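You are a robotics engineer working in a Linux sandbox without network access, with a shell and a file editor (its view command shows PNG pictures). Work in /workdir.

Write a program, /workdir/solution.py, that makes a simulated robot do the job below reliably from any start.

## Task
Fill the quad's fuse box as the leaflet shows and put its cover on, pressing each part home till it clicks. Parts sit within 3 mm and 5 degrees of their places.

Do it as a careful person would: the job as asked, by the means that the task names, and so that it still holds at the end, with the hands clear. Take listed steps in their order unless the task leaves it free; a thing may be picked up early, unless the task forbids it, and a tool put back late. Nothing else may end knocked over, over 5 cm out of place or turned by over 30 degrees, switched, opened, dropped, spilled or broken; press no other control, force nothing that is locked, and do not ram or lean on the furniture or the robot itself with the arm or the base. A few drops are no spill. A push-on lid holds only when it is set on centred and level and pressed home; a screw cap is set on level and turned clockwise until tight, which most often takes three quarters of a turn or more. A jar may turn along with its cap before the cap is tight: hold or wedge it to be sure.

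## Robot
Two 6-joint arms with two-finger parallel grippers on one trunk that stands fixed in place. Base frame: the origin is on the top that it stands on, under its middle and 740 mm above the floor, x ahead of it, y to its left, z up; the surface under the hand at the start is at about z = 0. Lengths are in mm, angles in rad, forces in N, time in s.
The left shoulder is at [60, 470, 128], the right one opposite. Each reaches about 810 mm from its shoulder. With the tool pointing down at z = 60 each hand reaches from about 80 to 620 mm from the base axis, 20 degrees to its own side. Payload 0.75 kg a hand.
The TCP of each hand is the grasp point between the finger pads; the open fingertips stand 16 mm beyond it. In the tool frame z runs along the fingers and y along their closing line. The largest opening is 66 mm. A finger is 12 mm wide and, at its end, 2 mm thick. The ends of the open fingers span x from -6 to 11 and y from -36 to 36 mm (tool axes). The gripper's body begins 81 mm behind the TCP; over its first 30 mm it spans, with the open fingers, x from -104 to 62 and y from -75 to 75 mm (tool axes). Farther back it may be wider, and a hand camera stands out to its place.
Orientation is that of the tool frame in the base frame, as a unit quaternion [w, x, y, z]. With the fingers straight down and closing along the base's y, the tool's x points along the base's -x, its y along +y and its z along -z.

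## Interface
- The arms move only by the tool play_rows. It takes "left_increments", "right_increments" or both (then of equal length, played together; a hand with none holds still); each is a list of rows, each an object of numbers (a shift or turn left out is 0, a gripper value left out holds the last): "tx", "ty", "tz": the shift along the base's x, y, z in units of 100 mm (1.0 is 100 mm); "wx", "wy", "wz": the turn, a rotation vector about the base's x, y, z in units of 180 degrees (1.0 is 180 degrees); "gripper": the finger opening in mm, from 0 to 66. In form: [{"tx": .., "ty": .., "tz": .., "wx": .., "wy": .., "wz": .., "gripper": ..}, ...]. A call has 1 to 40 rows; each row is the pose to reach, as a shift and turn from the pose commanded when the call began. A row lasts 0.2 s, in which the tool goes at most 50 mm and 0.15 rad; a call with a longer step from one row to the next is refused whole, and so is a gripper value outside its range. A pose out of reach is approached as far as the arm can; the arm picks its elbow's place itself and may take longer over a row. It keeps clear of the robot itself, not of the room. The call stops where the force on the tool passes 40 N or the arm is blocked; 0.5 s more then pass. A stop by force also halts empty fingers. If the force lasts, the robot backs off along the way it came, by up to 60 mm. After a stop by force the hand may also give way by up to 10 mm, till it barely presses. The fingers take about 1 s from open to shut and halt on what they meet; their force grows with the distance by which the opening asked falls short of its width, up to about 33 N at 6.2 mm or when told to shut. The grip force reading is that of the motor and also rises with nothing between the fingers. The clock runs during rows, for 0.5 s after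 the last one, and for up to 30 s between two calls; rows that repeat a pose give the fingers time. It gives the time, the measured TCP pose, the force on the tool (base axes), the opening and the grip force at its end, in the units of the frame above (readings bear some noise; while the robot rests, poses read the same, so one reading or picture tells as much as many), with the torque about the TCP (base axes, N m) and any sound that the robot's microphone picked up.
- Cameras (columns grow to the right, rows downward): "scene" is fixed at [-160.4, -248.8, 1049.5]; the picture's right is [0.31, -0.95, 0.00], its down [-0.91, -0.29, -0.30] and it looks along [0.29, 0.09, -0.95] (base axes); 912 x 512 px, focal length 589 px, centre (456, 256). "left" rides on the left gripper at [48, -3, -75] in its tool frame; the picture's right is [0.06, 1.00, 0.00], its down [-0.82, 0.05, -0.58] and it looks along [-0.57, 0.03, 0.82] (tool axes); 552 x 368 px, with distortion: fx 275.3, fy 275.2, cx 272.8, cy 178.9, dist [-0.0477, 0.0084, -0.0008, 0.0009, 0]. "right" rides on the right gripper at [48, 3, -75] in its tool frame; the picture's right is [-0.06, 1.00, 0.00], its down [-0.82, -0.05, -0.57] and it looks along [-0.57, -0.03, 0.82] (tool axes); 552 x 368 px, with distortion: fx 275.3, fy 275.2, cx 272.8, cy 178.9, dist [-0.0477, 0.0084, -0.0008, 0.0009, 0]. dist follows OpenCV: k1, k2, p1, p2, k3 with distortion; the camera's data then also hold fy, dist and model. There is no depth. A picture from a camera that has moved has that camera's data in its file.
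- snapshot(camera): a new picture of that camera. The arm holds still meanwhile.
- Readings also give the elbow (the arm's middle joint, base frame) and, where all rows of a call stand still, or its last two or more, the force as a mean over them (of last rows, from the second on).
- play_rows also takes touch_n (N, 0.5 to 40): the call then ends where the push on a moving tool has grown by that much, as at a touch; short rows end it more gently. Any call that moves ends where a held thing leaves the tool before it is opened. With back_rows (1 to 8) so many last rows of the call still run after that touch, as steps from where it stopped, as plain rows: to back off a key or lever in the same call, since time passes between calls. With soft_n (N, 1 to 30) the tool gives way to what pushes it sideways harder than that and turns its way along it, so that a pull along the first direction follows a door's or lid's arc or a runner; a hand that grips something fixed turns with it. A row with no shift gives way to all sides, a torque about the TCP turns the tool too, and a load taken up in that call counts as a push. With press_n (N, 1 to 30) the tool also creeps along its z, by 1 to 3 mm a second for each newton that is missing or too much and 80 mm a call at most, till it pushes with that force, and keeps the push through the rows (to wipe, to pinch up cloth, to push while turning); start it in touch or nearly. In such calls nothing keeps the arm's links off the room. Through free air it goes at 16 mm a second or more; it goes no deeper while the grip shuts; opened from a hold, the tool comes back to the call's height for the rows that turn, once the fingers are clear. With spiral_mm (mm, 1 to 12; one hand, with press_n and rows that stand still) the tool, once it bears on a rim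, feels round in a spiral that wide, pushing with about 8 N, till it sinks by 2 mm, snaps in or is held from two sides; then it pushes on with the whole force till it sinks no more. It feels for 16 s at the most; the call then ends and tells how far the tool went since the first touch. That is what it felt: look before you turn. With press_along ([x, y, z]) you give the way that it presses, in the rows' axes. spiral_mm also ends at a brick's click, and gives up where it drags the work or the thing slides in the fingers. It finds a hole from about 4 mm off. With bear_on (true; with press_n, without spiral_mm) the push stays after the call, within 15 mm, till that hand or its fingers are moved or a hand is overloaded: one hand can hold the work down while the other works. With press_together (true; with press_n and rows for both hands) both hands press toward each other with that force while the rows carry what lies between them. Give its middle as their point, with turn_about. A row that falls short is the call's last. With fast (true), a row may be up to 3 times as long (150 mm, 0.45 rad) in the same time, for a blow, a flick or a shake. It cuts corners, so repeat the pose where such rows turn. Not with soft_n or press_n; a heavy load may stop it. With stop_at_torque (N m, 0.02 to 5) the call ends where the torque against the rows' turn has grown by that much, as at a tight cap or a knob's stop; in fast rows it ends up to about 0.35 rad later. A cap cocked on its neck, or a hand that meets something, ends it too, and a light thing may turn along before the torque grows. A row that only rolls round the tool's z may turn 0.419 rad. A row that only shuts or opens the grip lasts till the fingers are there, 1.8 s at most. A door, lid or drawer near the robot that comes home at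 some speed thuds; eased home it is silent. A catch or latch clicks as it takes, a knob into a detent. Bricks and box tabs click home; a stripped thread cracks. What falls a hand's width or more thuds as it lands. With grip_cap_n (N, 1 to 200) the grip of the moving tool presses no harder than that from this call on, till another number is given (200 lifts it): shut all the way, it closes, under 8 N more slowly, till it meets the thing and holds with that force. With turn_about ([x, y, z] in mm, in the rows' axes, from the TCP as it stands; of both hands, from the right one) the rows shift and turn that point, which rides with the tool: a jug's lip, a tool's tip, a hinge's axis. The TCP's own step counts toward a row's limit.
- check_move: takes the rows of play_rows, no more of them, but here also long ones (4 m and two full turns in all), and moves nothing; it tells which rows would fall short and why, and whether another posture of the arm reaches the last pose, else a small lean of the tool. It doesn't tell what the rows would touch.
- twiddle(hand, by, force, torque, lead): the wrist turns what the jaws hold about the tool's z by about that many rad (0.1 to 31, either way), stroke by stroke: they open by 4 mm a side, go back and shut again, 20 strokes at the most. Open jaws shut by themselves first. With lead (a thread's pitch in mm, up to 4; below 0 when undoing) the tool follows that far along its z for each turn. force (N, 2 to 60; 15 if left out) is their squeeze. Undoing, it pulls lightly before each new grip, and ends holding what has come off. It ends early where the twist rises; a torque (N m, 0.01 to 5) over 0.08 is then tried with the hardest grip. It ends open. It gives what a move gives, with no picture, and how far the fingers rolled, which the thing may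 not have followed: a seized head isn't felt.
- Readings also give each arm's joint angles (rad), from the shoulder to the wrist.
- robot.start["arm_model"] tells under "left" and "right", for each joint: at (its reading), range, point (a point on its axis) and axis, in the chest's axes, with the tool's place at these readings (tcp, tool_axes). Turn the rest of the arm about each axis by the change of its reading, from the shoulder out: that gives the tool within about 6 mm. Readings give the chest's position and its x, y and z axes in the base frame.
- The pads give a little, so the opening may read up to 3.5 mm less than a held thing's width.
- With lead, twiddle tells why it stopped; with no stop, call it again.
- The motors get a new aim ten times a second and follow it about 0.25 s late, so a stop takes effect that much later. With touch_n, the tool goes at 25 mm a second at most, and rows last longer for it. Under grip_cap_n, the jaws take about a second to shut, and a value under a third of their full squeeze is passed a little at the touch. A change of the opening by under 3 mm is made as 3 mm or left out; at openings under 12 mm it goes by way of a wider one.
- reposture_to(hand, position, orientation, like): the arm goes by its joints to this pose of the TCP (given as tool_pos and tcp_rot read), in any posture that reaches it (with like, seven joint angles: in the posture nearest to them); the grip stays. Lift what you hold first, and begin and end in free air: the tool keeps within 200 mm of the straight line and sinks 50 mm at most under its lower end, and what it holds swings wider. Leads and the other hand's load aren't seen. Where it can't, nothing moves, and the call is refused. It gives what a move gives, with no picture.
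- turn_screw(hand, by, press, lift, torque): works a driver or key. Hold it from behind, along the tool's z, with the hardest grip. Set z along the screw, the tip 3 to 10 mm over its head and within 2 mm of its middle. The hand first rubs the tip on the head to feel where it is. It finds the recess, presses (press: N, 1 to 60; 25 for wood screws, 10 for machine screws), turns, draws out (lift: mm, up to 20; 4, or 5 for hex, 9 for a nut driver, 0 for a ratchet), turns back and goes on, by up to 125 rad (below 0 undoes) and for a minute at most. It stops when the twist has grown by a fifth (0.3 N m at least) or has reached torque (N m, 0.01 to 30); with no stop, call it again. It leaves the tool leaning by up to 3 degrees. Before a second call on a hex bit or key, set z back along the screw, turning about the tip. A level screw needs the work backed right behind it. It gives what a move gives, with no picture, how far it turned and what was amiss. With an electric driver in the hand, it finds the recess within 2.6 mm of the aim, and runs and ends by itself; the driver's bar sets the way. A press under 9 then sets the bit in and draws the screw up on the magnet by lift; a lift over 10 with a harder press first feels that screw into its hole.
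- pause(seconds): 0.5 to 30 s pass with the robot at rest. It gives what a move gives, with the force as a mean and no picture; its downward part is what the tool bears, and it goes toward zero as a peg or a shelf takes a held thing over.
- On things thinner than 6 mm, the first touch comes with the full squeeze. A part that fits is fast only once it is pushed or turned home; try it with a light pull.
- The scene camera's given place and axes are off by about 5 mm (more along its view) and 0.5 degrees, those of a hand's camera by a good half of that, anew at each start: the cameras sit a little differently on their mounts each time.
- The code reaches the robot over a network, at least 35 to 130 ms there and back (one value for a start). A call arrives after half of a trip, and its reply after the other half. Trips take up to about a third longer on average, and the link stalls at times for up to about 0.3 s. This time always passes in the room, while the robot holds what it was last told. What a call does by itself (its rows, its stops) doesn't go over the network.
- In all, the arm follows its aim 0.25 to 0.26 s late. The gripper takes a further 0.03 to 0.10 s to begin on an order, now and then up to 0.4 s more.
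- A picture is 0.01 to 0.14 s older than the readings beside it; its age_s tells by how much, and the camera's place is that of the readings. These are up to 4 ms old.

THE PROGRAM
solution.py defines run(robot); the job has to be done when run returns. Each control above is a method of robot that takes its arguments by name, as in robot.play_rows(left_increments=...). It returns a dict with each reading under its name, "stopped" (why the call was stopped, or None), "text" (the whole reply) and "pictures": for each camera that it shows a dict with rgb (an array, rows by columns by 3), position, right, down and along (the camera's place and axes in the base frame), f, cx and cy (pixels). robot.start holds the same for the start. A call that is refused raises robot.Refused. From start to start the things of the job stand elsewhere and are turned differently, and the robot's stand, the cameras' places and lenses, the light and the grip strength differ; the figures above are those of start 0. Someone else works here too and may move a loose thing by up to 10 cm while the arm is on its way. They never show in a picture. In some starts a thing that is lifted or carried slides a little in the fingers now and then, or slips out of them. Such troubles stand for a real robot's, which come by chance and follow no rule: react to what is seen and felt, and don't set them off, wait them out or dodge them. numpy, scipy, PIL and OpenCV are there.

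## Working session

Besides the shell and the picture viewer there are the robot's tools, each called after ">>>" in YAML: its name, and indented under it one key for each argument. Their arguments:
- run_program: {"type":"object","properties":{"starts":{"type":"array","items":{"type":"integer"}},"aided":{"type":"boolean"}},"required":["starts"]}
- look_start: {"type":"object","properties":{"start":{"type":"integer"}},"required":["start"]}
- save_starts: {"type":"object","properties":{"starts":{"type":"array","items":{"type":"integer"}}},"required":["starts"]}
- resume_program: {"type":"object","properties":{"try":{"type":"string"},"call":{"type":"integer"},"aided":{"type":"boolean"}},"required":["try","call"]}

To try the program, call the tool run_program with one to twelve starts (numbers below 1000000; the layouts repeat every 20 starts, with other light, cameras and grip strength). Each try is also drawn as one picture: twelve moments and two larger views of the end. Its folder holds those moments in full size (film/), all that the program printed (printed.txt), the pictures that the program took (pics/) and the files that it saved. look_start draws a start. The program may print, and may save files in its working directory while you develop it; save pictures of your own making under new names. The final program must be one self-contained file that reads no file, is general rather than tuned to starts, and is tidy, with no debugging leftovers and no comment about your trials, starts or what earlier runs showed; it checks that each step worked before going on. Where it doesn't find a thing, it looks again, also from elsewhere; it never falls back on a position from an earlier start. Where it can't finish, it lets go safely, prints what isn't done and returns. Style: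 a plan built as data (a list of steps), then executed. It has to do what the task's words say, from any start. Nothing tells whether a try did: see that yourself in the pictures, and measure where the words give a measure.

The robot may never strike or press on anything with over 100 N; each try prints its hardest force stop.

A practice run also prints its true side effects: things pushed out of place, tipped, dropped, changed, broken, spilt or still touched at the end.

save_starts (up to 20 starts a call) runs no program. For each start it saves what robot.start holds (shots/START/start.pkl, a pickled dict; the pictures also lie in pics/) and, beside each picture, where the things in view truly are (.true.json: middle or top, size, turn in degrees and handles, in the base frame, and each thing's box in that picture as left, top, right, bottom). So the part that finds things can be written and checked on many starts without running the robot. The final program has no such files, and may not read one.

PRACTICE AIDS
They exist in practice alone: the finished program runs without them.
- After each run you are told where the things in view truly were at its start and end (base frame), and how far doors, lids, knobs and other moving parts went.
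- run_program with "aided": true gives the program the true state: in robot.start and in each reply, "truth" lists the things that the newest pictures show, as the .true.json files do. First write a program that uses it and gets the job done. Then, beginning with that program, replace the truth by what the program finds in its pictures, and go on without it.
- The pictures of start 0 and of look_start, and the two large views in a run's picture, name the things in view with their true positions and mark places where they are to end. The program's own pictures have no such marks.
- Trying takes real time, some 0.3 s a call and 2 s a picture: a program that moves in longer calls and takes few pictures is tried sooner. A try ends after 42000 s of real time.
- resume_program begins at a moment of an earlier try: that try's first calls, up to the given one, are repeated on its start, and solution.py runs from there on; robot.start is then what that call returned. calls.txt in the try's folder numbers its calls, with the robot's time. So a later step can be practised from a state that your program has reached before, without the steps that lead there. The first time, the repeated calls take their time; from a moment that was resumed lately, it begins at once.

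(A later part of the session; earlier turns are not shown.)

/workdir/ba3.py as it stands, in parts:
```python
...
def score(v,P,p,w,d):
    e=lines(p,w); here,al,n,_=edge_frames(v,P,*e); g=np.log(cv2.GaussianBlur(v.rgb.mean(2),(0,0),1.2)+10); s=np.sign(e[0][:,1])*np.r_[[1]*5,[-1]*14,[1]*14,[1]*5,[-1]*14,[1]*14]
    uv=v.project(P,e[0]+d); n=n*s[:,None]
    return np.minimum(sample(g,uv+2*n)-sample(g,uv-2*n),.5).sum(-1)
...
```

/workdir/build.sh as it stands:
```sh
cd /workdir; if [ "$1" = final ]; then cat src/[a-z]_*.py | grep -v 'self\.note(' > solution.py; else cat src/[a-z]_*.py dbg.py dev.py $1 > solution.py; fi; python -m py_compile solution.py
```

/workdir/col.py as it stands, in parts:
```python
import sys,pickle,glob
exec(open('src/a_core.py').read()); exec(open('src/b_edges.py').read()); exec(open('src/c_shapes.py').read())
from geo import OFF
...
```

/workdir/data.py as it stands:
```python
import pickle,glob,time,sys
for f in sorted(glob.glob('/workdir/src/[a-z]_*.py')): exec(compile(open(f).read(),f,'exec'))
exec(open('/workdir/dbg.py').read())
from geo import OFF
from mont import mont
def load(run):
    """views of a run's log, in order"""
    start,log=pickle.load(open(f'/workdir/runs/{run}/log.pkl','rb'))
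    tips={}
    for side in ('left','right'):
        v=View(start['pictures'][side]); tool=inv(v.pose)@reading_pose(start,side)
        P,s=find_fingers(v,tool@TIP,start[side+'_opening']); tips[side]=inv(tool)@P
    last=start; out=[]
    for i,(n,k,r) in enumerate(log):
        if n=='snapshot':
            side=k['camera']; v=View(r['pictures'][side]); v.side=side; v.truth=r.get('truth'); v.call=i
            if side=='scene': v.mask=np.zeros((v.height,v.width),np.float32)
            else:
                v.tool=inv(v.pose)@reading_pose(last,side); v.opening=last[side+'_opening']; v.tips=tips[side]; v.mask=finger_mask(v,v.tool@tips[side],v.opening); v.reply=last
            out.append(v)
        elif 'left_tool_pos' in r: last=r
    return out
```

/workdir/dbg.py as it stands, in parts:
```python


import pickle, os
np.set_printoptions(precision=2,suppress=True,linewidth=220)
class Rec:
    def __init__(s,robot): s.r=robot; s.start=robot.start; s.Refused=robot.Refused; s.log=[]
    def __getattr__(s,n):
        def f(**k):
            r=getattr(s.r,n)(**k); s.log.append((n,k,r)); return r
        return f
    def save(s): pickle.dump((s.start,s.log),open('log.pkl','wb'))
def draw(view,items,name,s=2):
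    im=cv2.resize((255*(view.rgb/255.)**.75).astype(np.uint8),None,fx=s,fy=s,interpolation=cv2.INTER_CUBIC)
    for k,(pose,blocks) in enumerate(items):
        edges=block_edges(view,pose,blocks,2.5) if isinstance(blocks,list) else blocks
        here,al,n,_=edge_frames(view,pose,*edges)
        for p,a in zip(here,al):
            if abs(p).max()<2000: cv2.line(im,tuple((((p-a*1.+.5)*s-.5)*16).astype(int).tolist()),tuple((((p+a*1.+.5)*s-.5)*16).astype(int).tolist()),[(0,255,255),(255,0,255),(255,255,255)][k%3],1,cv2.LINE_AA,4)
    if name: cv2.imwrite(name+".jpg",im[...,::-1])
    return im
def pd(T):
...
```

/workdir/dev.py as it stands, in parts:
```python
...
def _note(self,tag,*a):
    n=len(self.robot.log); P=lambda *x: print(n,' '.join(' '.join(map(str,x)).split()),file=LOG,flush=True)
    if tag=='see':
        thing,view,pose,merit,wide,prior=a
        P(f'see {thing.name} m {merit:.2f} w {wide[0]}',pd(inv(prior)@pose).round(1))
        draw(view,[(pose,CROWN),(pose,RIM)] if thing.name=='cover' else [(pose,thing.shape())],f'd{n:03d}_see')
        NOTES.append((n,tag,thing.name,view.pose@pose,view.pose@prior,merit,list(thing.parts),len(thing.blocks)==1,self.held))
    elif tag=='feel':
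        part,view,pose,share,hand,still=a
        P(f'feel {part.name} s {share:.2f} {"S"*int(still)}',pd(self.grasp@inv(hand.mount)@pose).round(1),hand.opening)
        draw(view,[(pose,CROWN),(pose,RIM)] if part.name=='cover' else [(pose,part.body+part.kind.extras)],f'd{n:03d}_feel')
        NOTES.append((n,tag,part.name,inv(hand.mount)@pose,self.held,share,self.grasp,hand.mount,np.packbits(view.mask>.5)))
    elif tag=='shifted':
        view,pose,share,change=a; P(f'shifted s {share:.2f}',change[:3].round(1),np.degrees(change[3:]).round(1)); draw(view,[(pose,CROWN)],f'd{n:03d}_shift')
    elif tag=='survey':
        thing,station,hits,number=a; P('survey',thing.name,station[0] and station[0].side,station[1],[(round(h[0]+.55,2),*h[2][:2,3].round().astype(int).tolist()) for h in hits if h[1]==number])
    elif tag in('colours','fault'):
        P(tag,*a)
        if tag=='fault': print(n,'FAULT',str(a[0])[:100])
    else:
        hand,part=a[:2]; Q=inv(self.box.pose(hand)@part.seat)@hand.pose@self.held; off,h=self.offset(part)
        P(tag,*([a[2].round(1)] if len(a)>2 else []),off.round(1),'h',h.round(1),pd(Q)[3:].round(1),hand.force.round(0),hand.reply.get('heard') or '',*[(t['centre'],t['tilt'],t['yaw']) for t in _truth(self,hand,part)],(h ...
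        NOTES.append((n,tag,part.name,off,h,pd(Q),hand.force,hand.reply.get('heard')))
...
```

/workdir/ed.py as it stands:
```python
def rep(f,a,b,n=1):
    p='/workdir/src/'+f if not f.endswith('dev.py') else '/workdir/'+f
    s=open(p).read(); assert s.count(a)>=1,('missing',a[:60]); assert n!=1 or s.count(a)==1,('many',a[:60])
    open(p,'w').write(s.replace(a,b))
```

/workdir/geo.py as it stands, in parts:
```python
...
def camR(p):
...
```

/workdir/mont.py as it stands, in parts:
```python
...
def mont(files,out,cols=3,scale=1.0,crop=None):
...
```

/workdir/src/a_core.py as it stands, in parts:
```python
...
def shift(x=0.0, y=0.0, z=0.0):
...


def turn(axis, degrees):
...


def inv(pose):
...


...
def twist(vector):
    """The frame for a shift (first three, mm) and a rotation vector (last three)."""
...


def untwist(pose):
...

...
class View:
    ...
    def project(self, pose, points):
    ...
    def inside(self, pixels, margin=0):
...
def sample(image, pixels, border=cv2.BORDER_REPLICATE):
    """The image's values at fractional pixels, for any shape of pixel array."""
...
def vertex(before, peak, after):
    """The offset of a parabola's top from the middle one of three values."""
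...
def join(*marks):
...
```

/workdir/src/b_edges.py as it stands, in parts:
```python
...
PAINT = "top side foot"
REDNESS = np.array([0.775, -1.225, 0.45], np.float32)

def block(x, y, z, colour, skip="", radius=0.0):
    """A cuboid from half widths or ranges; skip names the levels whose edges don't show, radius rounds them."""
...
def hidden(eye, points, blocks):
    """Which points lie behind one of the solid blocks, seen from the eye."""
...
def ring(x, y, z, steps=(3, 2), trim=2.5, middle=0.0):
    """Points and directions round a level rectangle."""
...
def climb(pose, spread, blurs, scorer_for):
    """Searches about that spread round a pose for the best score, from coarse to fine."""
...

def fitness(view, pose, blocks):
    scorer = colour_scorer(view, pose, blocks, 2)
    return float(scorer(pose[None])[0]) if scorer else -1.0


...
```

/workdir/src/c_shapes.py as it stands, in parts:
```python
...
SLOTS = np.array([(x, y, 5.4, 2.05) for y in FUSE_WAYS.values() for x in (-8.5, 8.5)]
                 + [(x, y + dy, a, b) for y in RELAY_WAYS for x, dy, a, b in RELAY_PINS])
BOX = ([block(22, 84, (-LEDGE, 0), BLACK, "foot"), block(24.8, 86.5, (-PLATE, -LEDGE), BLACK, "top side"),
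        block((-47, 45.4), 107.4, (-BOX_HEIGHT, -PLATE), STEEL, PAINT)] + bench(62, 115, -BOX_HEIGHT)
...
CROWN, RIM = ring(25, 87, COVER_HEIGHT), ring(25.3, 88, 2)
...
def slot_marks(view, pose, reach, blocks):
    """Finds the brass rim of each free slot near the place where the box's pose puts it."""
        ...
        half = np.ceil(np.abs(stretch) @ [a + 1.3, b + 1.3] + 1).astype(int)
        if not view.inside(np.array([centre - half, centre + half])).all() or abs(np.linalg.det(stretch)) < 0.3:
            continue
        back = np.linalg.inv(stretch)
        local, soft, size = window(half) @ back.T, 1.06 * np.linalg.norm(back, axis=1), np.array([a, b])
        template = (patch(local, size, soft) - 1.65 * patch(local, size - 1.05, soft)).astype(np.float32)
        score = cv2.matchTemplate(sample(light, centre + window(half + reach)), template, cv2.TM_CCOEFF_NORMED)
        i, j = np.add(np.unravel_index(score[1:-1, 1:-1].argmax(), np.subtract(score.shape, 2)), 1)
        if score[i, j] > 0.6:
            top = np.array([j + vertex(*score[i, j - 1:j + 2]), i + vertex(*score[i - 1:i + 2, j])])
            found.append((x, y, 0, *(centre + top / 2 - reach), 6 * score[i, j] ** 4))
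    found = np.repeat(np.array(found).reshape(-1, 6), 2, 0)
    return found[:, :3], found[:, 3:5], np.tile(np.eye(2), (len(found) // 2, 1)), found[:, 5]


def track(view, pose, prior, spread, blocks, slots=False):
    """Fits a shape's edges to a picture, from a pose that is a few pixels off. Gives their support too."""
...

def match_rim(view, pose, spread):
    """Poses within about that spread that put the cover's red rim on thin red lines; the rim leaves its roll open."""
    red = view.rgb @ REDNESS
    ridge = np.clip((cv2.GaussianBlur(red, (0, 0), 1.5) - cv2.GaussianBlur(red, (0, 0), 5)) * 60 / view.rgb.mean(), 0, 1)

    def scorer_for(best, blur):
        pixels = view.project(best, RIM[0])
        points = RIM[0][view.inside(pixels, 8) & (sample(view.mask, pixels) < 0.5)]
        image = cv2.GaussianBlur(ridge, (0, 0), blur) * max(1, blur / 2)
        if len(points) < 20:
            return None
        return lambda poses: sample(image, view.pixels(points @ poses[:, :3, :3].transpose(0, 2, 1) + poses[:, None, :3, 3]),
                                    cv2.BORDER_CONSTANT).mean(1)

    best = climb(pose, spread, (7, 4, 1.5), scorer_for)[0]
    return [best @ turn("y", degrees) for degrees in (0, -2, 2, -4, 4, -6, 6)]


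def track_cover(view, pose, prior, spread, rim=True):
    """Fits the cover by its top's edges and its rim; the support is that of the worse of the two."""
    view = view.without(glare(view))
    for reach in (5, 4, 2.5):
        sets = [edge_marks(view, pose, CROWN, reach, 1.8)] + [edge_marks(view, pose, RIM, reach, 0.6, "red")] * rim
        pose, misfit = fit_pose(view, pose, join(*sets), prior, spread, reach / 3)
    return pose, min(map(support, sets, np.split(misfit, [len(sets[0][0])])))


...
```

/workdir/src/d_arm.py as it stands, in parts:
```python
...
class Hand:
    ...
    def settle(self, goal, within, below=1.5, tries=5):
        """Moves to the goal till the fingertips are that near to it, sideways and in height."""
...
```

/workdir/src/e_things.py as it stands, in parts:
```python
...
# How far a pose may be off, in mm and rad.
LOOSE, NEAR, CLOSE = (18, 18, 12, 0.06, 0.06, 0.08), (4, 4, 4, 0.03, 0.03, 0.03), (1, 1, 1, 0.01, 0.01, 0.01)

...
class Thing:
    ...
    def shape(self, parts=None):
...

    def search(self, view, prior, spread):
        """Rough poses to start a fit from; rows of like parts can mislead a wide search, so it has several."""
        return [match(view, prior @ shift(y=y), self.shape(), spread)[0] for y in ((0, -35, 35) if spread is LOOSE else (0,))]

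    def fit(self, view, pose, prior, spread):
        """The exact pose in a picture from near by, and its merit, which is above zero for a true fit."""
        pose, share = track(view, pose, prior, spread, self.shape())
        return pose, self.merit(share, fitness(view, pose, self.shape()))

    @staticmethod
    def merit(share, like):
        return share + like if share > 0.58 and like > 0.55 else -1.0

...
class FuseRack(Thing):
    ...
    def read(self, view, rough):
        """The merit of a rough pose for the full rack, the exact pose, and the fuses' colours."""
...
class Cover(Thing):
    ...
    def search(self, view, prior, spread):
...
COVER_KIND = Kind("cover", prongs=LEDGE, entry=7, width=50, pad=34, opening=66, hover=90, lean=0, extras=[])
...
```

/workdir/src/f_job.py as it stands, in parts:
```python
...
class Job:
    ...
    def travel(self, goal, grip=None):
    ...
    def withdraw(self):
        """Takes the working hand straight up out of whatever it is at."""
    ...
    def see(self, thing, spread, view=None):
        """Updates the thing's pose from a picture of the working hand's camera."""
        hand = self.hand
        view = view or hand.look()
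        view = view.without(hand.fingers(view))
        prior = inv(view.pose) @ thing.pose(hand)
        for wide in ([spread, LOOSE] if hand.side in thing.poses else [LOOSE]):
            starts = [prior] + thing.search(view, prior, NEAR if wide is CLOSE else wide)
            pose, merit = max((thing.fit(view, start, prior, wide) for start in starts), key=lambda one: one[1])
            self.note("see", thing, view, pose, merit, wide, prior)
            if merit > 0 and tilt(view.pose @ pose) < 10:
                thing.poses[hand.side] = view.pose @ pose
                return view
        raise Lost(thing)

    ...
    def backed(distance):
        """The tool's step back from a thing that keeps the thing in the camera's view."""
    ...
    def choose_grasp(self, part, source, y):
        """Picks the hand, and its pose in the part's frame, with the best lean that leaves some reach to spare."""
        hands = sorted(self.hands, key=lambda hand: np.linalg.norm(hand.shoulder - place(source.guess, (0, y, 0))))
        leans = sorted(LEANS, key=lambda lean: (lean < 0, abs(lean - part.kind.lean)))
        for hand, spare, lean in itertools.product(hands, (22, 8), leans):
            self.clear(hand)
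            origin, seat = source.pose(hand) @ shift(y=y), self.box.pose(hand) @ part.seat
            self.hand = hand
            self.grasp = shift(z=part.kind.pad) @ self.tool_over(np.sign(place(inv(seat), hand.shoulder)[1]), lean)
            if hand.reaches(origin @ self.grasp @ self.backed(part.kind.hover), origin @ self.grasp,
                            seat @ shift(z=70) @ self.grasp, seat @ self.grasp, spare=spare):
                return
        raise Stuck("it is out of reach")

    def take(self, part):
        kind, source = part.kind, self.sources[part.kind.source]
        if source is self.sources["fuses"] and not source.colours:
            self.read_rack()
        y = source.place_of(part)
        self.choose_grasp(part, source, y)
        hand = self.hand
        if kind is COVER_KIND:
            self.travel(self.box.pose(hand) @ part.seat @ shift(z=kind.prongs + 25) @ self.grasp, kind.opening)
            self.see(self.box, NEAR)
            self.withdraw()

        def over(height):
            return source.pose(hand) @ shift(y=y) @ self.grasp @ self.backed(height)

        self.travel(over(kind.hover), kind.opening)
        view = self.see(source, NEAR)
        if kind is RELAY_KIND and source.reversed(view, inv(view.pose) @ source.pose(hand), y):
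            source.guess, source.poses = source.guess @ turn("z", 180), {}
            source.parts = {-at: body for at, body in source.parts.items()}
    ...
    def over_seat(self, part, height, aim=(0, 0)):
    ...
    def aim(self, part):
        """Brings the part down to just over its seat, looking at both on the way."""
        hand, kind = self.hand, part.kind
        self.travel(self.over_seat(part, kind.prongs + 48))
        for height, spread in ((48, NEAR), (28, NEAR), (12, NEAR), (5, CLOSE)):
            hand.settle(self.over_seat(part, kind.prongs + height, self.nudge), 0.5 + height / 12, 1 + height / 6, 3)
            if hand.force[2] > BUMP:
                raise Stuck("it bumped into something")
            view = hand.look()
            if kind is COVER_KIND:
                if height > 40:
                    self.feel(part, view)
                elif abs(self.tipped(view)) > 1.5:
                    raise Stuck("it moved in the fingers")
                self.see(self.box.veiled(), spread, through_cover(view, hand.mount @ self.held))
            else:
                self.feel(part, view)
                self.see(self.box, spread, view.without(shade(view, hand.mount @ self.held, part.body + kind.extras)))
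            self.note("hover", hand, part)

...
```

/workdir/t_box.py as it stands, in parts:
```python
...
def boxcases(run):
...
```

View /workdir/v/a.png

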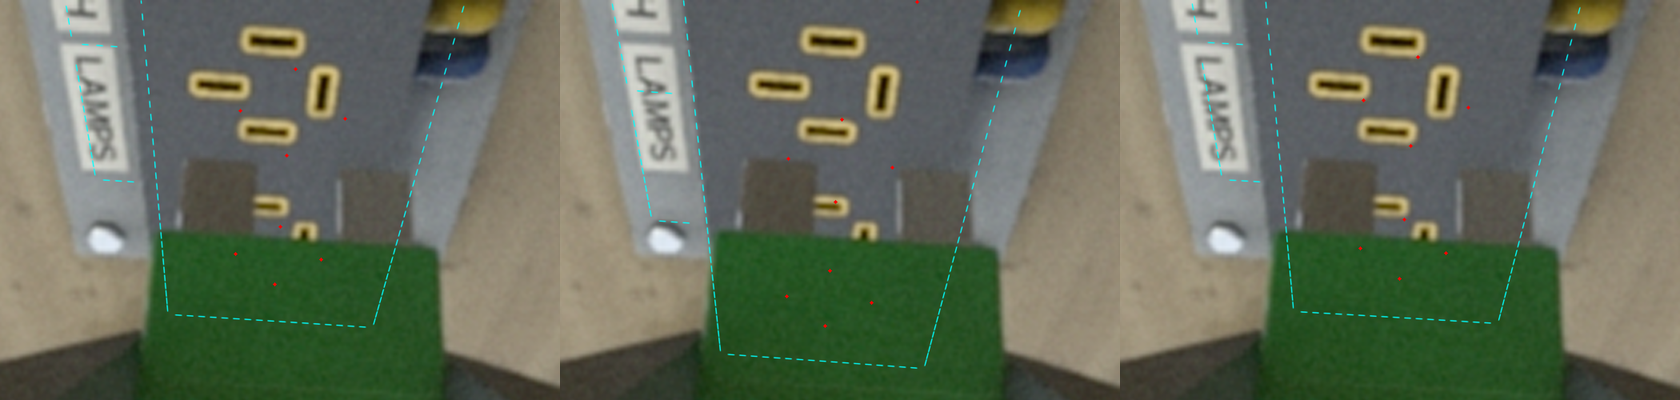

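```bash
cd /workdir && python - <<'E'
from ed import rep
s=open('src/c_shapes.py').read()
a=s.index('def match_rim('); b=s.index('def track_cover(')
s=s[:a]+'''def match_rim(view, pose, spread):
    """Poses within about that spread that put the cover's red rim on thin red lines; the rim leaves its roll open."""
    best = match_lines(view, pose, spread, RIM[0], REDNESS)
    return [best @ turn("y", degrees) for degrees in (0, -2, 2, -4, 4, -6, 6)]


'''+s[b:]
open('src/c_shapes.py','w').write(s)
rep('b_edges.py','''def fitness(view''','''def match_lines(view, pose, spread, points, hue):
    """Finds the pose, within about that spread, that puts these points on thin lines of that hue."""
    tinged = view.rgb @ hue
    ridge = cv2.GaussianBlur(tinged, (0, 0), 1.5) - cv2.GaussianBlur(tinged, (0, 0), 5)
    ridge = np.clip(ridge * 60 / view.rgb.mean(), 0, 1 if hue is REDNESS else 5)

    def scorer_for(best, blur):
        pixels = view.project(best, points)
        shown = points[view.inside(pixels, 8) & (sample(view.mask, pixels) < 0.5)]
        image = cv2.GaussianBlur(ridge / max(ridge.max(), 1), (0, 0), blur) * max(1, blur / 2)

        def scorer(poses):
            moved_points = shown @ poses[:, :3, :3].transpose(0, 2, 1) + poses[:, None, :3, 3]
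            return sample(image, view.pixels(moved_points), cv2.BORDER_CONSTANT).mean(1)

        return scorer if len(shown) >= 20 else None

    return climb(pose, spread, (7, 4, 1.5), scorer_for)[0]


def fitness(view''')
rep('b_edges.py','REDNESS = np.array([0.775, -1.225, 0.45], np.float32)','REDNESS, YELLOWNESS = np.array([(0.775, -1.225, 0.45), (0.6, 0.4, -1)], np.float32)')
rep('c_shapes.py','''BOX = ([block(22''','''SLOT_RIMS = np.concatenate([ring(a - 0.5, b - 0.5, 0, (2, 2), 0, x)[0] + (0, y, 0) for x, y, a, b in SLOTS])
BOX = ([block(22''')
rep('c_shapes.py','''        if score[i, j] > 0.6:
            top = np.array([j + vertex(*score[i, j - 1:j + 2]), i + vertex(*score[i - 1:i + 2, j])])
            found.append((x, y, 0, *(centre + top / 2 - reach), 6 * score[i, j] ** 4))
''','''        top = np.array([j + vertex(*score[i, j - 1:j + 2]), i + vertex(*score[i - 1:i + 2, j])])
        found.append((x, y, 0, *(centre + top / 2 - reach), 6 * score[i, j] ** 4 * (score[i, j] > 0.6)))
''')
rep('e_things.py','''    def fit(self, view, pose, prior, spread):
        pose, share = track(view, pose, prior, spread, self.shape(), slots=True)
        return pose, self.merit(share, fitness(view, pose, self.shape()))
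''','''    def search(self, view, prior, spread):
        roughs = super().search(view, prior, spread)
        free = SLOT_RIMS[~hidden(inv(prior)[:3, 3], SLOT_RIMS + (0, 0, 0.1), self.shape())]
        return roughs + [match_lines(view, rough, NEAR, free, YELLOWNESS) for rough in [prior] + roughs]

    def fit(self, view, pose, prior, spread):
        """Where free slots should show, they have to."""
        pose, share = track(view, pose, prior, spread, self.shape(), slots=True)
        merit, slots = self.merit(share, fitness(view, pose, self.shape())), slot_marks(view, pose, 2, self.shape())[3]
        found = ((slots > 0).sum() + 2) / (len(slots) + 4)
        return pose, merit + found if found > 0.3 else -1.0
''')
E
cat > t_box2.py <<'E'
exec(open('t_box.py').read().split("if __name__")[0])
from multiprocessing import Pool
def one(run):
    out=[]; rng=np.random.default_rng(1)
    for n,part,v,box,prior,got,held in boxcases(run):
        if run=='018_start31' and n>141: p=prior
        else: p=got@twist(rng.normal(0,1,6)*(3,3,3,.015,.015,.015))
        fits=[box.fit(v,st,p,NEAR) for st in [p]+box.search(v,p,NEAR)]
        pose,m=max(fits,key=lambda f:f[1]); sl=slot_marks(v,pose,2,box.shape())[3]
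        d=pd(inv(got@part.seat)@pose@part.seat)
        out.append((run,n,part.name,m,int((sl>0).sum()//2),len(sl)//2,d,[int(abs(pd(inv(pose@part.seat)@f[0]@part.seat)[:2]).max()<.7) for f in fits]))
    return out
runs=[r.split('/')[-1] for r in sorted(glob.glob('runs/018*'))]
t=time.time()
with Pool(2) as p: R=[x for r in p.map(one,runs) for x in r]
print(time.time()-t,len(R),np.mean([x[7] for x in R],0),np.percentile([x[3] for x in R],[0,5,50]),np.sqrt(np.mean([x[6]**2 for x in R if x[0]!='018_start31'],0)))
for x in R:
    if x[3]<2 or abs(x[6][:2]).max()>.7 or x[4]<x[5]-1: print(*x[:3],round(x[3],2),*x[4:6],x[6].round(1),x[7])
E
OMP_NUM_THREADS=1 python t_box2.py
```

```text
352.35229444503784 229 [0.37 0.84 0.72 0.8 ] [-1.   -0.57  2.58] [0.4  0.62 0.57 0.26 0.65 0.21]
018_start26 138 green fuse 2.55 5 5 [-0.5  1.   2.7  1.1 -1.2  0.1] [1, 0, 0, 0]
018_start26 297 winch relay 2.41 2 2 [-1.5 -1.2  0.1  0.7  1.1 -0.8] [1, 0, 1, 1]
018_start27 249 blue fuse 2.52 9 9 [-1.   0.2  0.5  0.2 -1.5  0.5] [1, 0, 0, 0]
018_start31 142 green fuse 2.46 4 4 [ -2.1   3.9 -11.3   0.3   1.5  -0. ] [0, 0, 1, 1]
018_start31 144 green fuse 2.52 4 4 [-1.5  4.4 -9.6  1.8  1.8 -0.2] [0, 0, 1, 0]
018_start31 146 green fuse -1.0 0 2 [-0.  0.  0. -0. -0. -0.] [1, 0, 1, 0]
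018_start31 148 green fuse 2.23 0 0 [ 0.9 10.9 -9.6  1.4  5.7 -0.5] [0, 0, 1, 0]
018_start31 189 green fuse 1.95 4 6 [-0.6 -6.1 -5.4 -1.8  0.9  0.5] [0, 0, 1, 1]
018_start31 191 green fuse 2.0 3 5 [ 2.1 -8.4 -5.9  2.9  6.8  0.9] [0, 0, 1, 1]
018_start31 193 green fuse 1.98 1 2 [ 2.2  3.2  6.   0.5  1.1 -0.2] [0, 0, 0, 1]
018_start31 196 green fuse -0.5 0 0 [  0.9 -21.8 -12.   13.2  -3.7  -0.4] [0, 0, 0, 1]
018_start31 243 green fuse -0.57 2 5 [-0.1  0.   0.3  0.5  0.4  0.2] [1, 1, 1, 1]
018_start31 243 green fuse -0.57 2 5 [-0.2 -0.1  0.6  0.9  0.1  0.3] [1, 1, 1, 1]
018_start31 249 green fuse -1.0 0 4 [ 0. -0. -0. -0.  0. -0.] [1, 0, 1, 0]
018_start31 249 green fuse -1.0 0 4 [-0.3  0.4  0.5  0.3 -0.3  0.2] [1, 0, 1, 0]
018_start31 255 green fuse -1.0 0 3 [-0. -0.  0.  0. -0.  0.] [1, 0, 1, 0]
018_start31 255 green fuse -1.0 0 3 [ 0.2 -0.4 -0.   0.   1.5 -0. ] [1, 0, 1, 0]
018_start31 261 green fuse -1.0 0 3 [ 0. -0.  0.  0. -0. -0.] [1, 0, 0, 0]
018_start31 261 green fuse -1.0 0 3 [ 1.4  0.9 -0.1  0.1  3.1 -0.9] [1, 0, 0, 0]
018_start31 267 green fuse -1.0 0 3 [ 0. -0.  0.  0.  0. -0.] [1, 0, 0, 0]
018_start31 267 green fuse -1.0 0 3 [ 6.4 -3.3 -0.5  0.8  4.2 -4.7] [1, 0, 0, 0]
018_start31 273 green fuse -0.67 0 1 [ 0. -0. -0.  0. -0. -0.] [1, 0, 1, 0]
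018_start31 273 green fuse -0.67 0 1 [ 6.5 -1.8 -0.3 -0.3 -2.6 -5.7] [1, 0, 1, 0]
018_start32 317 winch relay 2.53 4 4 [-3.6 -0.8  3.1 -1.7 -2.4 -2.1] [0, 1, 1, 1]
018_start32 324 winch relay 2.4 1 1 [-0.  -1.9  0.4  0.3 -0.3  0. ] [0, 0, 1, 1]
018_start32 378 lamps relay 2.5 3 3 [-0.9 -5.2  3.9 -0.6  1.2 -0.2] [0, 0, 1, 1]
018_start32 380 lamps relay 2.41 1 1 [-2.5 -3.6  2.3 -0.3 -0.7 -0.9] [0, 0, 1, 1]
018_start32 382 lamps relay 2.01 0 1 [-1.7 -1.1  0.9 -0.2  0.8 -0.9] [0, 1, 0, 1]
018_start32 429 lamps relay 2.56 4 4 [-0.2 -1.6  3.6 -1.4  2.2 -0.1] [1, 0, 0, 0]
018_start32 431 lamps relay 2.52 4 4 [-0.3 -1.5  2.5 -1.   2.5 -0.1] [0, 0, 1, 0]
018_start32 433 lamps relay 2.47 2 2 [-1.8 -3.3  0.7  0.3  1.1 -0.8] [0, 0, 1, 1]
018_start32 435 lamps relay 1.92 0 1 [ 0.1  0.4 -0.2  0.   0.2  0.1] [1, 1, 1, 1]
018_start51 155 green fuse 2.52 2 2 [ 1.1  1.9 -0.8  0.6  5.4 -0.1] [0, 0, 0, 1]
018_start51 159 green fuse 2.57 2 2 [0.4 2.5 0.5 0.5 3.9 0. ] [0, 0, 1, 0]
018_start51 220 orange fuse 2.4 2 2 [ 0.1  1.   0.9  1.5 -0.1 -0.3] [0, 1, 0, 0]
018_start51 224 orange fuse 2.23 2 2 [ 0.  -0.8  0.3  1.2  0.   0. ] [0, 1, 0, 0]
```

```bash
cd /workdir && cat > t_box3.py <<'E'
exec(open('t_box.py').read().split("if __name__")[0])
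ims=[]
for run,ns in (('018_start32',(317,324,378,382,433)),('018_start51',(155,220,224))):
    for n,part,v,box,prior,got,held in boxcases(run):
        if n in ns:
            pose,m=max((box.fit(v,st,prior,NEAR) for st in [prior]+box.search(v,prior,NEAR)),key=lambda f:f[1])
            im=draw(v,[(got,box.shape()),(pose,box.shape())],None,2); slots(im,v,pose,2); slots(im,v,got,2,(0,255,255)); cv2.putText(im,f'{run[-2:]} {n}',(350,30),0,.7,(255,255,255),2); ims.append(im[0:400,340:760])
mont(ims,'v/a.png',4,1)
E
python t_box3.py
```

```text
(no output)
```

View /workdir/v/a.png

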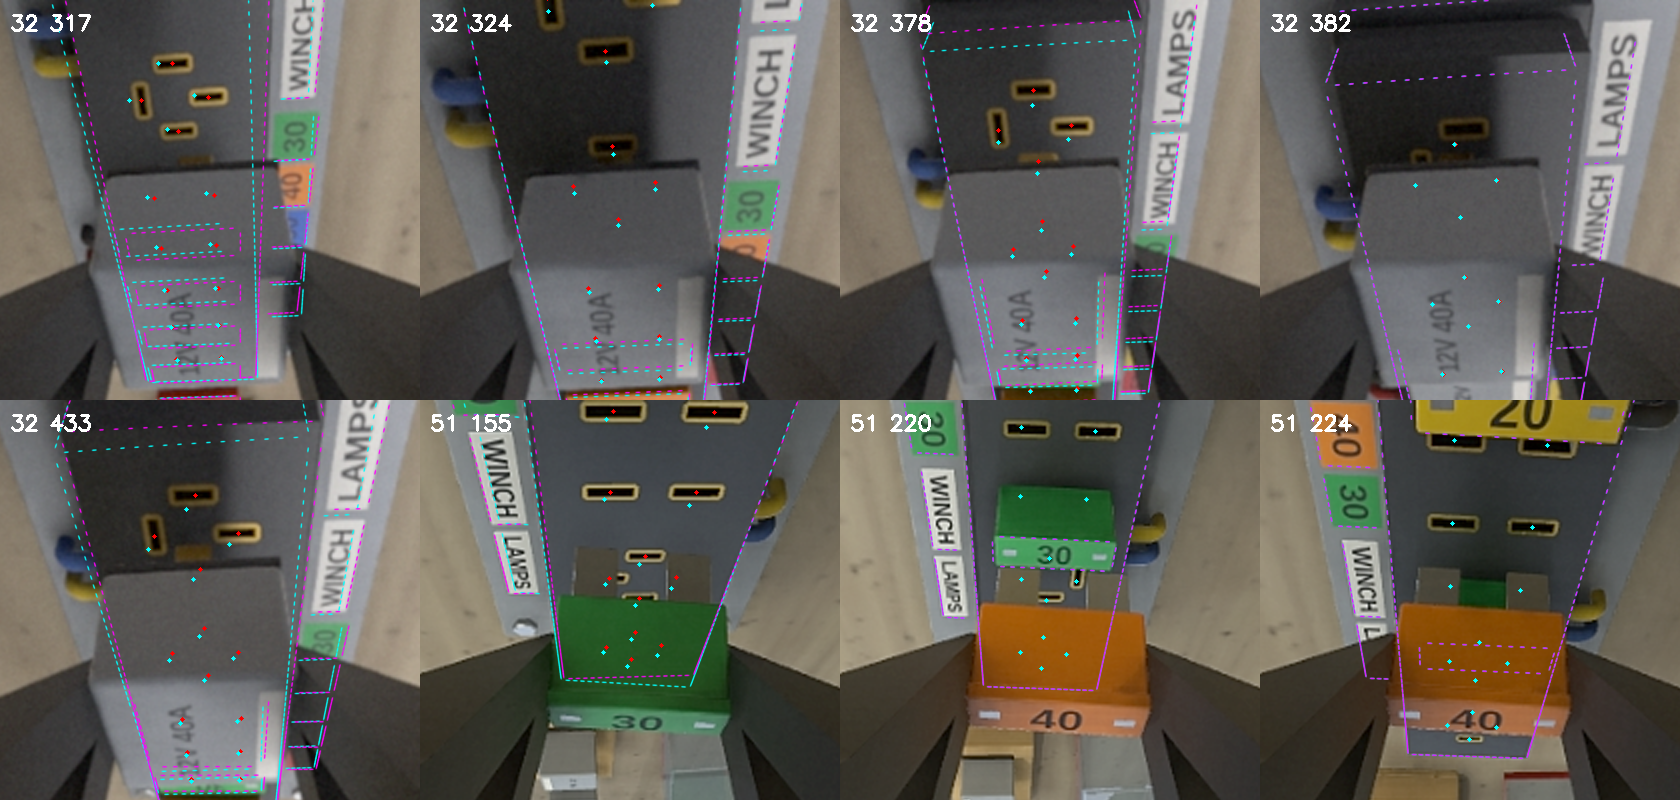

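```bash
cd /workdir && cat > slides.py <<'E'
exec(open('data.py').read())
for d in sorted(x for a in sys.argv[1:] for x in glob.glob(f'runs/{a}_*')):
    try: notes=pickle.load(open(d+'/notes.pkl','rb'))
    except Exception: continue
    out=[]
    for t in notes:
        if t[1]=='feel':
            u=pd(inv(t[4])@t[3])
            if u[2]<-1.6 or abs(u[3])>4: out.append(f'{t[0]} {t[2].split()[0]} z{u[2]:.1f} y{u[1]:.1f} p{u[3]:.0f}')
    if out: print(d[5:],'; '.join(out))
E
python slides.py 016 017 018
```

```text
016_start20 354 lamps z-7.8 y0.9 p-6; 358 lamps z-1.6 y-0.5 p4
016_start24 84 red z-1.9 y-0.3 p-0; 345 lamps z-7.2 y-3.2 p-5; 349 lamps z-5.9 y2.8 p-3; 415 cover z-1.8 y-0.9 p0
016_start25 336 lamps z-3.4 y0.0 p-0
016_start31 164 green z0.3 y-0.0 p-5
016_start36 35 yellow z-2.9 y-2.2 p0
017_start22 78 red z-2.1 y-0.7 p-0; 232 blue z-2.4 y-0.4 p0; 346 lamps z-1.6 y2.3 p-1; 409 cover z-7.1 y0.2 p1
017_start31 144 green z3.1 y-3.9 p-26; 157 green z5.6 y-2.2 p-14
017_start32 63 yellow z1.2 y0.8 p-5; 176 green z-5.0 y0.5 p18; 203 green z6.4 y-0.2 p-4; 205 green z-0.6 y-1.0 p4; 207 green z-0.6 y-0.9 p5; 211 green z1.0 y2.0 p-9; 257 orange z-1.7 y-0.6 p-0; 318 blue z-1.8 y0.3 p1
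017_start34 143 green z-3.8 y-0.4 p-1; 191 orange z-3.2 y0.4 p0; 296 winch z-1.7 y0.1 p1
017_start36 154 green z0.8 y1.2 p8; 168 green z-0.1 y0.3 p-5; 298 winch z-3.3 y0.7 p-1
018_start23 241 blue z-1.7 y-1.0 p0
018_start28 26 yellow z-1.9 y0.6 p-0; 178 orange z-1.6 y1.0 p1
018_start31 35 yellow z-4.0 y-0.3 p-1; 142 green z-3.5 y-0.3 p-1; 189 green z9.1 y0.4 p6; 241 green z-2.2 y1.1 p18
018_start32 204 orange z-1.9 y0.4 p-0; 429 lamps z1.3 y-2.0 p-6; 472 lamps z1.3 y-2.3 p-8
```

```bash
cd /workdir && python - <<'E'
from ed import rep
s=open('src/f_job.py').read()
# see: prefer fits near the prior
s=s.replace('''            starts = [prior] + thing.search(view, prior, NEAR if wide is CLOSE else wide)
            pose, merit = max((thing.fit(view, start, prior, wide) for start in starts), key=lambda one: one[1])
''','''            starts = [prior] + thing.search(view, prior, wide if wide is LOOSE else NEAR)
            fits = [thing.fit(view, start, prior, wide) for start in starts]
            pose, merit = max(fits, key=lambda fit: fit[1] - min(0.25, 0.01 * np.sum((untwist(inv(prior) @ fit[0]) / wide) ** 2)))
''')
s=s.replace('''seat @ shift(z=70) @ self.grasp, seat @ self.grasp, spare=spare):''','''seat @ shift(z=40) @ self.grasp, seat @ self.grasp @ self.backed(75), spare=spare):''')
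s=s.replace('''        if kind is COVER_KIND:
            self.travel(self.box.pose(hand) @ part.seat @ shift(z=kind.prongs + 25) @ self.grasp, kind.opening)
            self.see(self.box, NEAR)
            self.withdraw()
''','''        self.travel(self.box.pose(hand) @ part.seat @ self.grasp @ self.backed(75), 66)
        self.see(self.box, NEAR)
''')
s=s.replace('''        self.travel(self.over_seat(part, kind.prongs + 48))
        for height, spread in ((48, NEAR), (28, NEAR), (12, NEAR), (5, CLOSE)):
            hand.settle(self.over_seat(part, kind.prongs + height, self.nudge), 0.5 + height / 12, 1 + height / 6, 3)
''','''        slant = (inv(self.held)[1, 2] - np.clip(inv(self.held)[1, 2], -0.17, 0.17)) * (kind is not COVER_KIND)
        for height, back, spread in ((52, 90, AGAIN), (33, 65, AGAIN), (14, 0, CLOSE), (5, 0, CLOSE)):
            hover = self.over_seat(part, kind.prongs + height, self.nudge - (0, back * slant))
            if height > 40:
                self.travel(hover)
            hand.settle(hover, 0.5 + height / 12, 1 + height / 8, 3)
''')
open('src/f_job.py','w').write(s)
rep('e_things.py','''LOOSE, NEAR, CLOSE = (18, 18, 12, 0.06, 0.06, 0.08), (4, 4, 4, 0.03, 0.03, 0.03), (1, 1, 1, 0.01, 0.01, 0.01)''',
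'''LOOSE, NEAR = (18, 18, 12, 0.06, 0.06, 0.08), (4, 4, 4, 0.03, 0.03, 0.03)
AGAIN, CLOSE = (2.5, 2.5, 2.5, 0.012, 0.012, 0.012), (1, 1, 1, 0.006, 0.006, 0.006)''')
rep('dev.py',"P(f'see {thing.name} m {merit:.2f} w {wide[0]}',","sl=slot_marks(view,pose,2,thing.shape())[3] if isinstance(thing,Box) else np.zeros(0)\n        P(f'see {thing.name} m {merit:.2f} w {wide[0]} sl {(sl>0).sum()//2}/{len(sl)//2}',")
E
sh build.sh; grep -n "def aim" -A22 src/f_job.py
```

```text
235:    def aim(self, part):
236-        """Brings the part down to just over its seat, looking at both on the way."""
237-        hand, kind = self.hand, part.kind
238-        slant = (inv(self.held)[1, 2] - np.clip(inv(self.held)[1, 2], -0.17, 0.17)) * (kind is not COVER_KIND)
239-        for height, back, spread in ((52, 90, AGAIN), (33, 65, AGAIN), (14, 0, CLOSE), (5, 0, CLOSE)):
240-            hover = self.over_seat(part, kind.prongs + height, self.nudge - (0, back * slant))
241-            if height > 40:
242-                self.travel(hover)
243-            hand.settle(hover, 0.5 + height / 12, 1 + height / 8, 3)
244-            if hand.force[2] > BUMP:
245-                raise Stuck("it bumped into something")
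246-            view = hand.look()
247-            if kind is COVER_KIND:
248-                if height > 40:
249-                    self.feel(part, view)
250-                elif abs(self.tipped(view)) > 1.5:
251-                    raise Stuck("it moved in the fingers")
252-                self.see(self.box.veiled(), spread, through_cover(view, hand.mount @ self.held))
253-            else:
254-                self.feel(part, view)
255-                self.see(self.box, spread, view.without(shade(view, hand.mount @ self.held, part.body + kind.extras)))
256-            self.note("hover", hand, part)
257-
```

>>> run_program:
  starts: [31,32,54,56,45,29]
  aided: true

```text
start 31: the program ran to its end; ended at 643 s after 471 calls; force stops 0; side effects: none; picture: runs/019_start31/film.png
truly, at the start (base frame, mm): yellow maxi fuse middle [278.0, 50.0, 23.0], turned -90.0 degrees; green maxi fuse middle [278.0, 170.0, 23.0], turned -90.0 degrees; orange maxi fuse middle [278.0, 10.0, 23.0], turned -90.0 degrees; red maxi fuse middle [278.0, 90.0, 23.0], turned -90.0 degrees; blue maxi fuse middle [278.0, 210.0, 23.0], turned -90.0 degrees; cube relay middle [253.0, -331.0, 26.0], turned -90.0 degrees; cube relay middle [253.0, -389.0, 26.0], turned -90.0 degrees; clear fuse cover middle [335.0, -393.0, 23.0], turned -84.0 degrees; white maxi fuse middle [278.0, 130.0, 23.0], turned -90.0 degrees; fuse box leaflet middle [559.0, -379.0, 133.0], turned -106.0 degrees
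truly, at the end (base frame, mm): yellow maxi fuse middle [278.0, -97.0, 38.0], turned -90.0 degrees; green maxi fuse middle [277.0, -151.0, 38.0], turned -90.0 degrees; orange maxi fuse middle [277.0, -133.0, 38.0], turned -90.0 degrees; red maxi fuse middle [278.0, -79.0, 38.0], turned -90.0 degrees; blue maxi fuse middle [278.0, -115.0, 38.0], turned -90.0 degrees; cube relay middle [278.0, -178.0, 41.0], turned -91.0 degrees; cube relay middle [278.0, -213.0, 41.0], turned -91.0 degrees; clear fuse cover middle [278.0, -150.0, 40.0], turned -90.0 degrees; fuse box leaflet middle [559.0, -379.0, 133.0], turned -106.0 degrees; white maxi fuse middle [278.0, 130.0, 23.0], turned -90.0 degrees
The fuse box is filled and covered.
cpu 156

start 32: the program ran to its end; ended at 664 s after 471 calls; force stops 0; side effects: none; picture: runs/019_start32/film.png
truly, at the start (base frame, mm): yellow maxi fuse middle [278.0, 50.0, 23.0], turned -90.0 degrees; green maxi fuse middle [278.0, 170.0, 23.0], turned -90.0 degrees; orange maxi fuse middle [278.0, 10.0, 23.0], turned -90.0 degrees; red maxi fuse middle [278.0, 90.0, 23.0], turned -90.0 degrees; blue maxi fuse middle [278.0, 210.0, 23.0], turned -90.0 degrees; cube relay middle [253.0, -331.0, 26.0], turned -90.0 degrees; cube relay middle [253.0, -389.0, 26.0], turned -90.0 degrees; clear fuse cover middle [330.0, -445.0, 23.0], turned -93.0 degrees; white maxi fuse middle [278.0, 130.0, 23.0], turned -90.0 degrees; fuse box leaflet middle [531.0, -395.0, 133.0], turned -83.0 degrees
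truly, at the end (base frame, mm): yellow maxi fuse middle [279.0, -97.0, 38.0], turned -90.0 degrees; green maxi fuse middle [279.0, -151.0, 38.0], turned -90.0 degrees; orange maxi fuse middle [279.0, -133.0, 38.0], turned -90.0 degrees; red maxi fuse middle [279.0, -79.0, 38.0], turned -90.0 degrees; blue maxi fuse middle [279.0, -115.0, 38.0], turned -90.0 degrees; cube relay middle [278.0, -179.0, 40.0], turned -90.0 degrees; cube relay middle [278.0, -213.0, 40.0], turned -90.0 degrees; clear fuse cover middle [278.0, -150.0, 40.0], turned -90.0 degrees; fuse box leaflet middle [531.0, -395.0, 133.0], turned -83.0 degrees; white maxi fuse middle [278.0, 130.0, 23.0], turned -90.0 degrees
The fuse box is filled and covered.
cpu 158

start 54: the program ran to its end; ended at 695 s after 476 calls; force stops 0; side effects: none; picture: runs/019_start54/film.png
truly, at the start (base frame, mm): yellow maxi fuse middle [278.0, 50.0, 23.0], turned -90.0 degrees; green maxi fuse middle [278.0, 170.0, 23.0], turned -90.0 degrees; orange maxi fuse middle [278.0, 10.0, 23.0], turned -90.0 degrees; red maxi fuse middle [278.0, 90.0, 23.0], turned -90.0 degrees; blue maxi fuse middle [278.0, 210.0, 23.0], turned -90.0 degrees; cube relay middle [253.0, -331.0, 26.0], turned -90.0 degrees; cube relay middle [253.0, -389.0, 26.0], turned -90.0 degrees; clear fuse cover middle [323.0, -429.0, 23.0], turned -89.0 degrees; white maxi fuse middle [278.0, 130.0, 23.0], turned -90.0 degrees; fuse box leaflet middle [542.0, -398.0, 133.0], turned -88.0 degrees
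truly, at the end (base frame, mm): yellow maxi fuse middle [278.0, -97.0, 38.0], turned -90.0 degrees; green maxi fuse middle [277.0, -151.0, 38.0], turned -90.0 degrees; orange maxi fuse middle [278.0, -133.0, 39.0], turned -90.0 degrees; red maxi fuse middle [278.0, -79.0, 38.0], turned -90.0 degrees; blue maxi fuse middle [279.0, -115.0, 38.0], turned -90.0 degrees; cube relay middle [278.0, -179.0, 40.0], turned -90.0 degrees; cube relay middle [278.0, -213.0, 40.0], turned -91.0 degrees; clear fuse cover middle [278.0, -150.0, 40.0], turned -90.0 degrees; fuse box leaflet middle [542.0, -398.0, 133.0], turned -88.0 degrees; white maxi fuse middle [278.0, 130.0, 23.0], turned -90.0 degrees
413 FAULT the cover isn't where it was seen
The fuse box is filled and covered.
cpu 148

start 56: the program ran to its end; ended at 730 s after 487 calls; force stops 0; side effects: none; picture: runs/019_start56/film.png
truly, at the start (base frame, mm): yellow maxi fuse middle [278.0, 50.0, 23.0], turned -90.0 degrees; green maxi fuse middle [278.0, 170.0, 23.0], turned -90.0 degrees; orange maxi fuse middle [278.0, 10.0, 23.0], turned -90.0 degrees; red maxi fuse middle [278.0, 90.0, 23.0], turned -90.0 degrees; blue maxi fuse middle [278.0, 210.0, 23.0], turned -90.0 degrees; cube relay middle [253.0, -331.0, 26.0], turned -90.0 degrees; cube relay middle [253.0, -389.0, 26.0], turned -90.0 degrees; clear fuse cover middle [318.0, -385.0, 23.0], turned -93.0 degrees; white maxi fuse middle [278.0, 130.0, 23.0], turned -90.0 degrees; fuse box leaflet middle [516.0, -390.0, 133.0], turned -85.0 degrees
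truly, at the end (base frame, mm): yellow maxi fuse middle [278.0, -97.0, 38.0], turned -90.0 degrees; green maxi fuse middle [278.0, -151.0, 38.0], turned -90.0 degrees; orange maxi fuse middle [279.0, -133.0, 38.0], turned -90.0 degrees; red maxi fuse middle [279.0, -79.0, 38.0], turned -90.0 degrees; blue maxi fuse middle [278.0, -115.0, 38.0], turned -90.0 degrees; cube relay middle [278.0, -179.0, 41.0], turned -90.0 degrees; cube relay middle [278.0, -213.0, 41.0], turned -89.0 degrees; clear fuse cover middle [278.0, -150.0, 40.0], turned -90.0 degrees; fuse box leaflet middle [516.0, -390.0, 133.0], turned -85.0 degrees; white maxi fuse middle [278.0, 130.0, 23.0], turned -90.0 degrees
The fuse box is filled and covered.
cpu 174

start 45: the program ran to its end; ended at 662 s after 475 calls; force stops 0; side effects: none; picture: runs/019_start45/film.png
truly, at the start (base frame, mm): yellow maxi fuse middle [228.0, 100.0, 23.0], turned -90.0 degrees; green maxi fuse middle [228.0, 220.0, 23.0], turned -90.0 degrees; orange maxi fuse middle [228.0, 60.0, 23.0], turned -90.0 degrees; red maxi fuse middle [228.0, 140.0, 23.0], turned -90.0 degrees; blue maxi fuse middle [228.0, 260.0, 23.0], turned -90.0 degrees; cube relay middle [203.0, -281.0, 26.0], turned -90.0 degrees; cube relay middle [203.0, -339.0, 26.0], turned -90.0 degrees; clear fuse cover middle [274.0, -357.0, 23.0], turned -98.0 degrees; white maxi fuse middle [228.0, 180.0, 23.0], turned -90.0 degrees; fuse box leaflet middle [502.0, -354.0, 133.0], turned -79.0 degrees
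truly, at the end (base frame, mm): yellow maxi fuse middle [227.0, -47.0, 38.0], turned -90.0 degrees; green maxi fuse middle [228.0, -101.0, 38.0], turned -90.0 degrees; orange maxi fuse middle [228.0, -83.0, 38.0], turned -90.0 degrees; red maxi fuse middle [228.0, -29.0, 38.0], turned -90.0 degrees; blue maxi fuse middle [227.0, -65.0, 38.0], turned -90.0 degrees; cube relay middle [228.0, -129.0, 41.0], turned -90.0 degrees; cube relay middle [228.0, -163.0, 40.0], turned -90.0 degrees; clear fuse cover middle [228.0, -100.0, 40.0], turned -90.0 degrees; fuse box leaflet middle [502.0, -354.0, 133.0], turned -79.0 degrees; white maxi fuse middle [228.0, 180.0, 23.0], turned -90.0 degrees; flashlight middle [538.0, 485.0, 22.0], turned -35.0 degrees
405 FAULT the cover isn't where it was seen
The fuse box is filled and covered.
cpu 154

start 29: the program ran to its end; ended at 117 s after 33 calls; force stops 0; side effects: none; picture: runs/019_start29/film.png
truly, at the start (base frame, mm): yellow maxi fuse middle [128.0, 100.0, 23.0], turned -90.0 degrees; green maxi fuse middle [128.0, 220.0, 23.0], turned -90.0 degrees; orange maxi fuse middle [128.0, 60.0, 23.0], turned -90.0 degrees; red maxi fuse middle [128.0, 140.0, 23.0], turned -90.0 degrees; blue maxi fuse middle [128.0, 260.0, 23.0], turned -90.0 degrees; cube relay middle [103.0, -281.0, 26.0], turned -90.0 degrees; cube relay middle [103.0, -339.0, 26.0], turned -90.0 degrees; clear fuse cover middle [238.0, -345.0, 23.0], turned -110.0 degrees; fuse box leaflet middle [440.0, -320.0, 133.0], turned -85.0 degrees; white maxi fuse middle [128.0, 180.0, 23.0], turned -90.0 degrees; flashlight middle [438.0, 485.0, 22.0], turned -35.0 degrees
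truly, at the end (base frame, mm): yellow maxi fuse middle [128.0, 100.0, 23.0], turned -90.0 degrees; green maxi fuse middle [128.0, 220.0, 23.0], turned -90.0 degrees; orange maxi fuse middle [128.0, 60.0, 23.0], turned -90.0 degrees; red maxi fuse middle [128.0, 140.0, 23.0], turned -90.0 degrees; blue maxi fuse middle [128.0, 260.0, 23.0], turned -90.0 degrees; cube relay middle [103.0, -281.0, 26.0], turned -90.0 degrees; cube relay middle [103.0, -339.0, 26.0], turned -90.0 degrees; clear fuse cover middle [238.0, -345.0, 23.0], turned -110.0 degrees; fuse box leaflet middle [440.0, -320.0, 133.0], turned -85.0 degrees; flashlight middle [438.0, 485.0, 22.0], turned -35.0 degrees; white maxi fuse middle [128.0, 180.0, 23.0], turned -90.0 degrees
32 FAULT the cover is nowhere to be seen
32 FAULT the cover is nowhere to be seen
32 FAULT the cover is nowhere to be seen
32 FAULT the cover is nowhere to be seen
32 FAULT the cover is nowhere to be seen
32 FAULT the cover is nowhere to be seen
32 FAULT the cover is nowhere to be seen
32 FAULT the cover is nowhere to be seen
Stopped: the cover is nowhere to be seen. Not done: find the cover, fit the yellow fuse, fit the red fuse, fit the green fuse, fit the orange fuse, fit the blue fuse, fit the winch relay, fit the lamps relay, fit the cover, take the hands clear
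cpu 136
```

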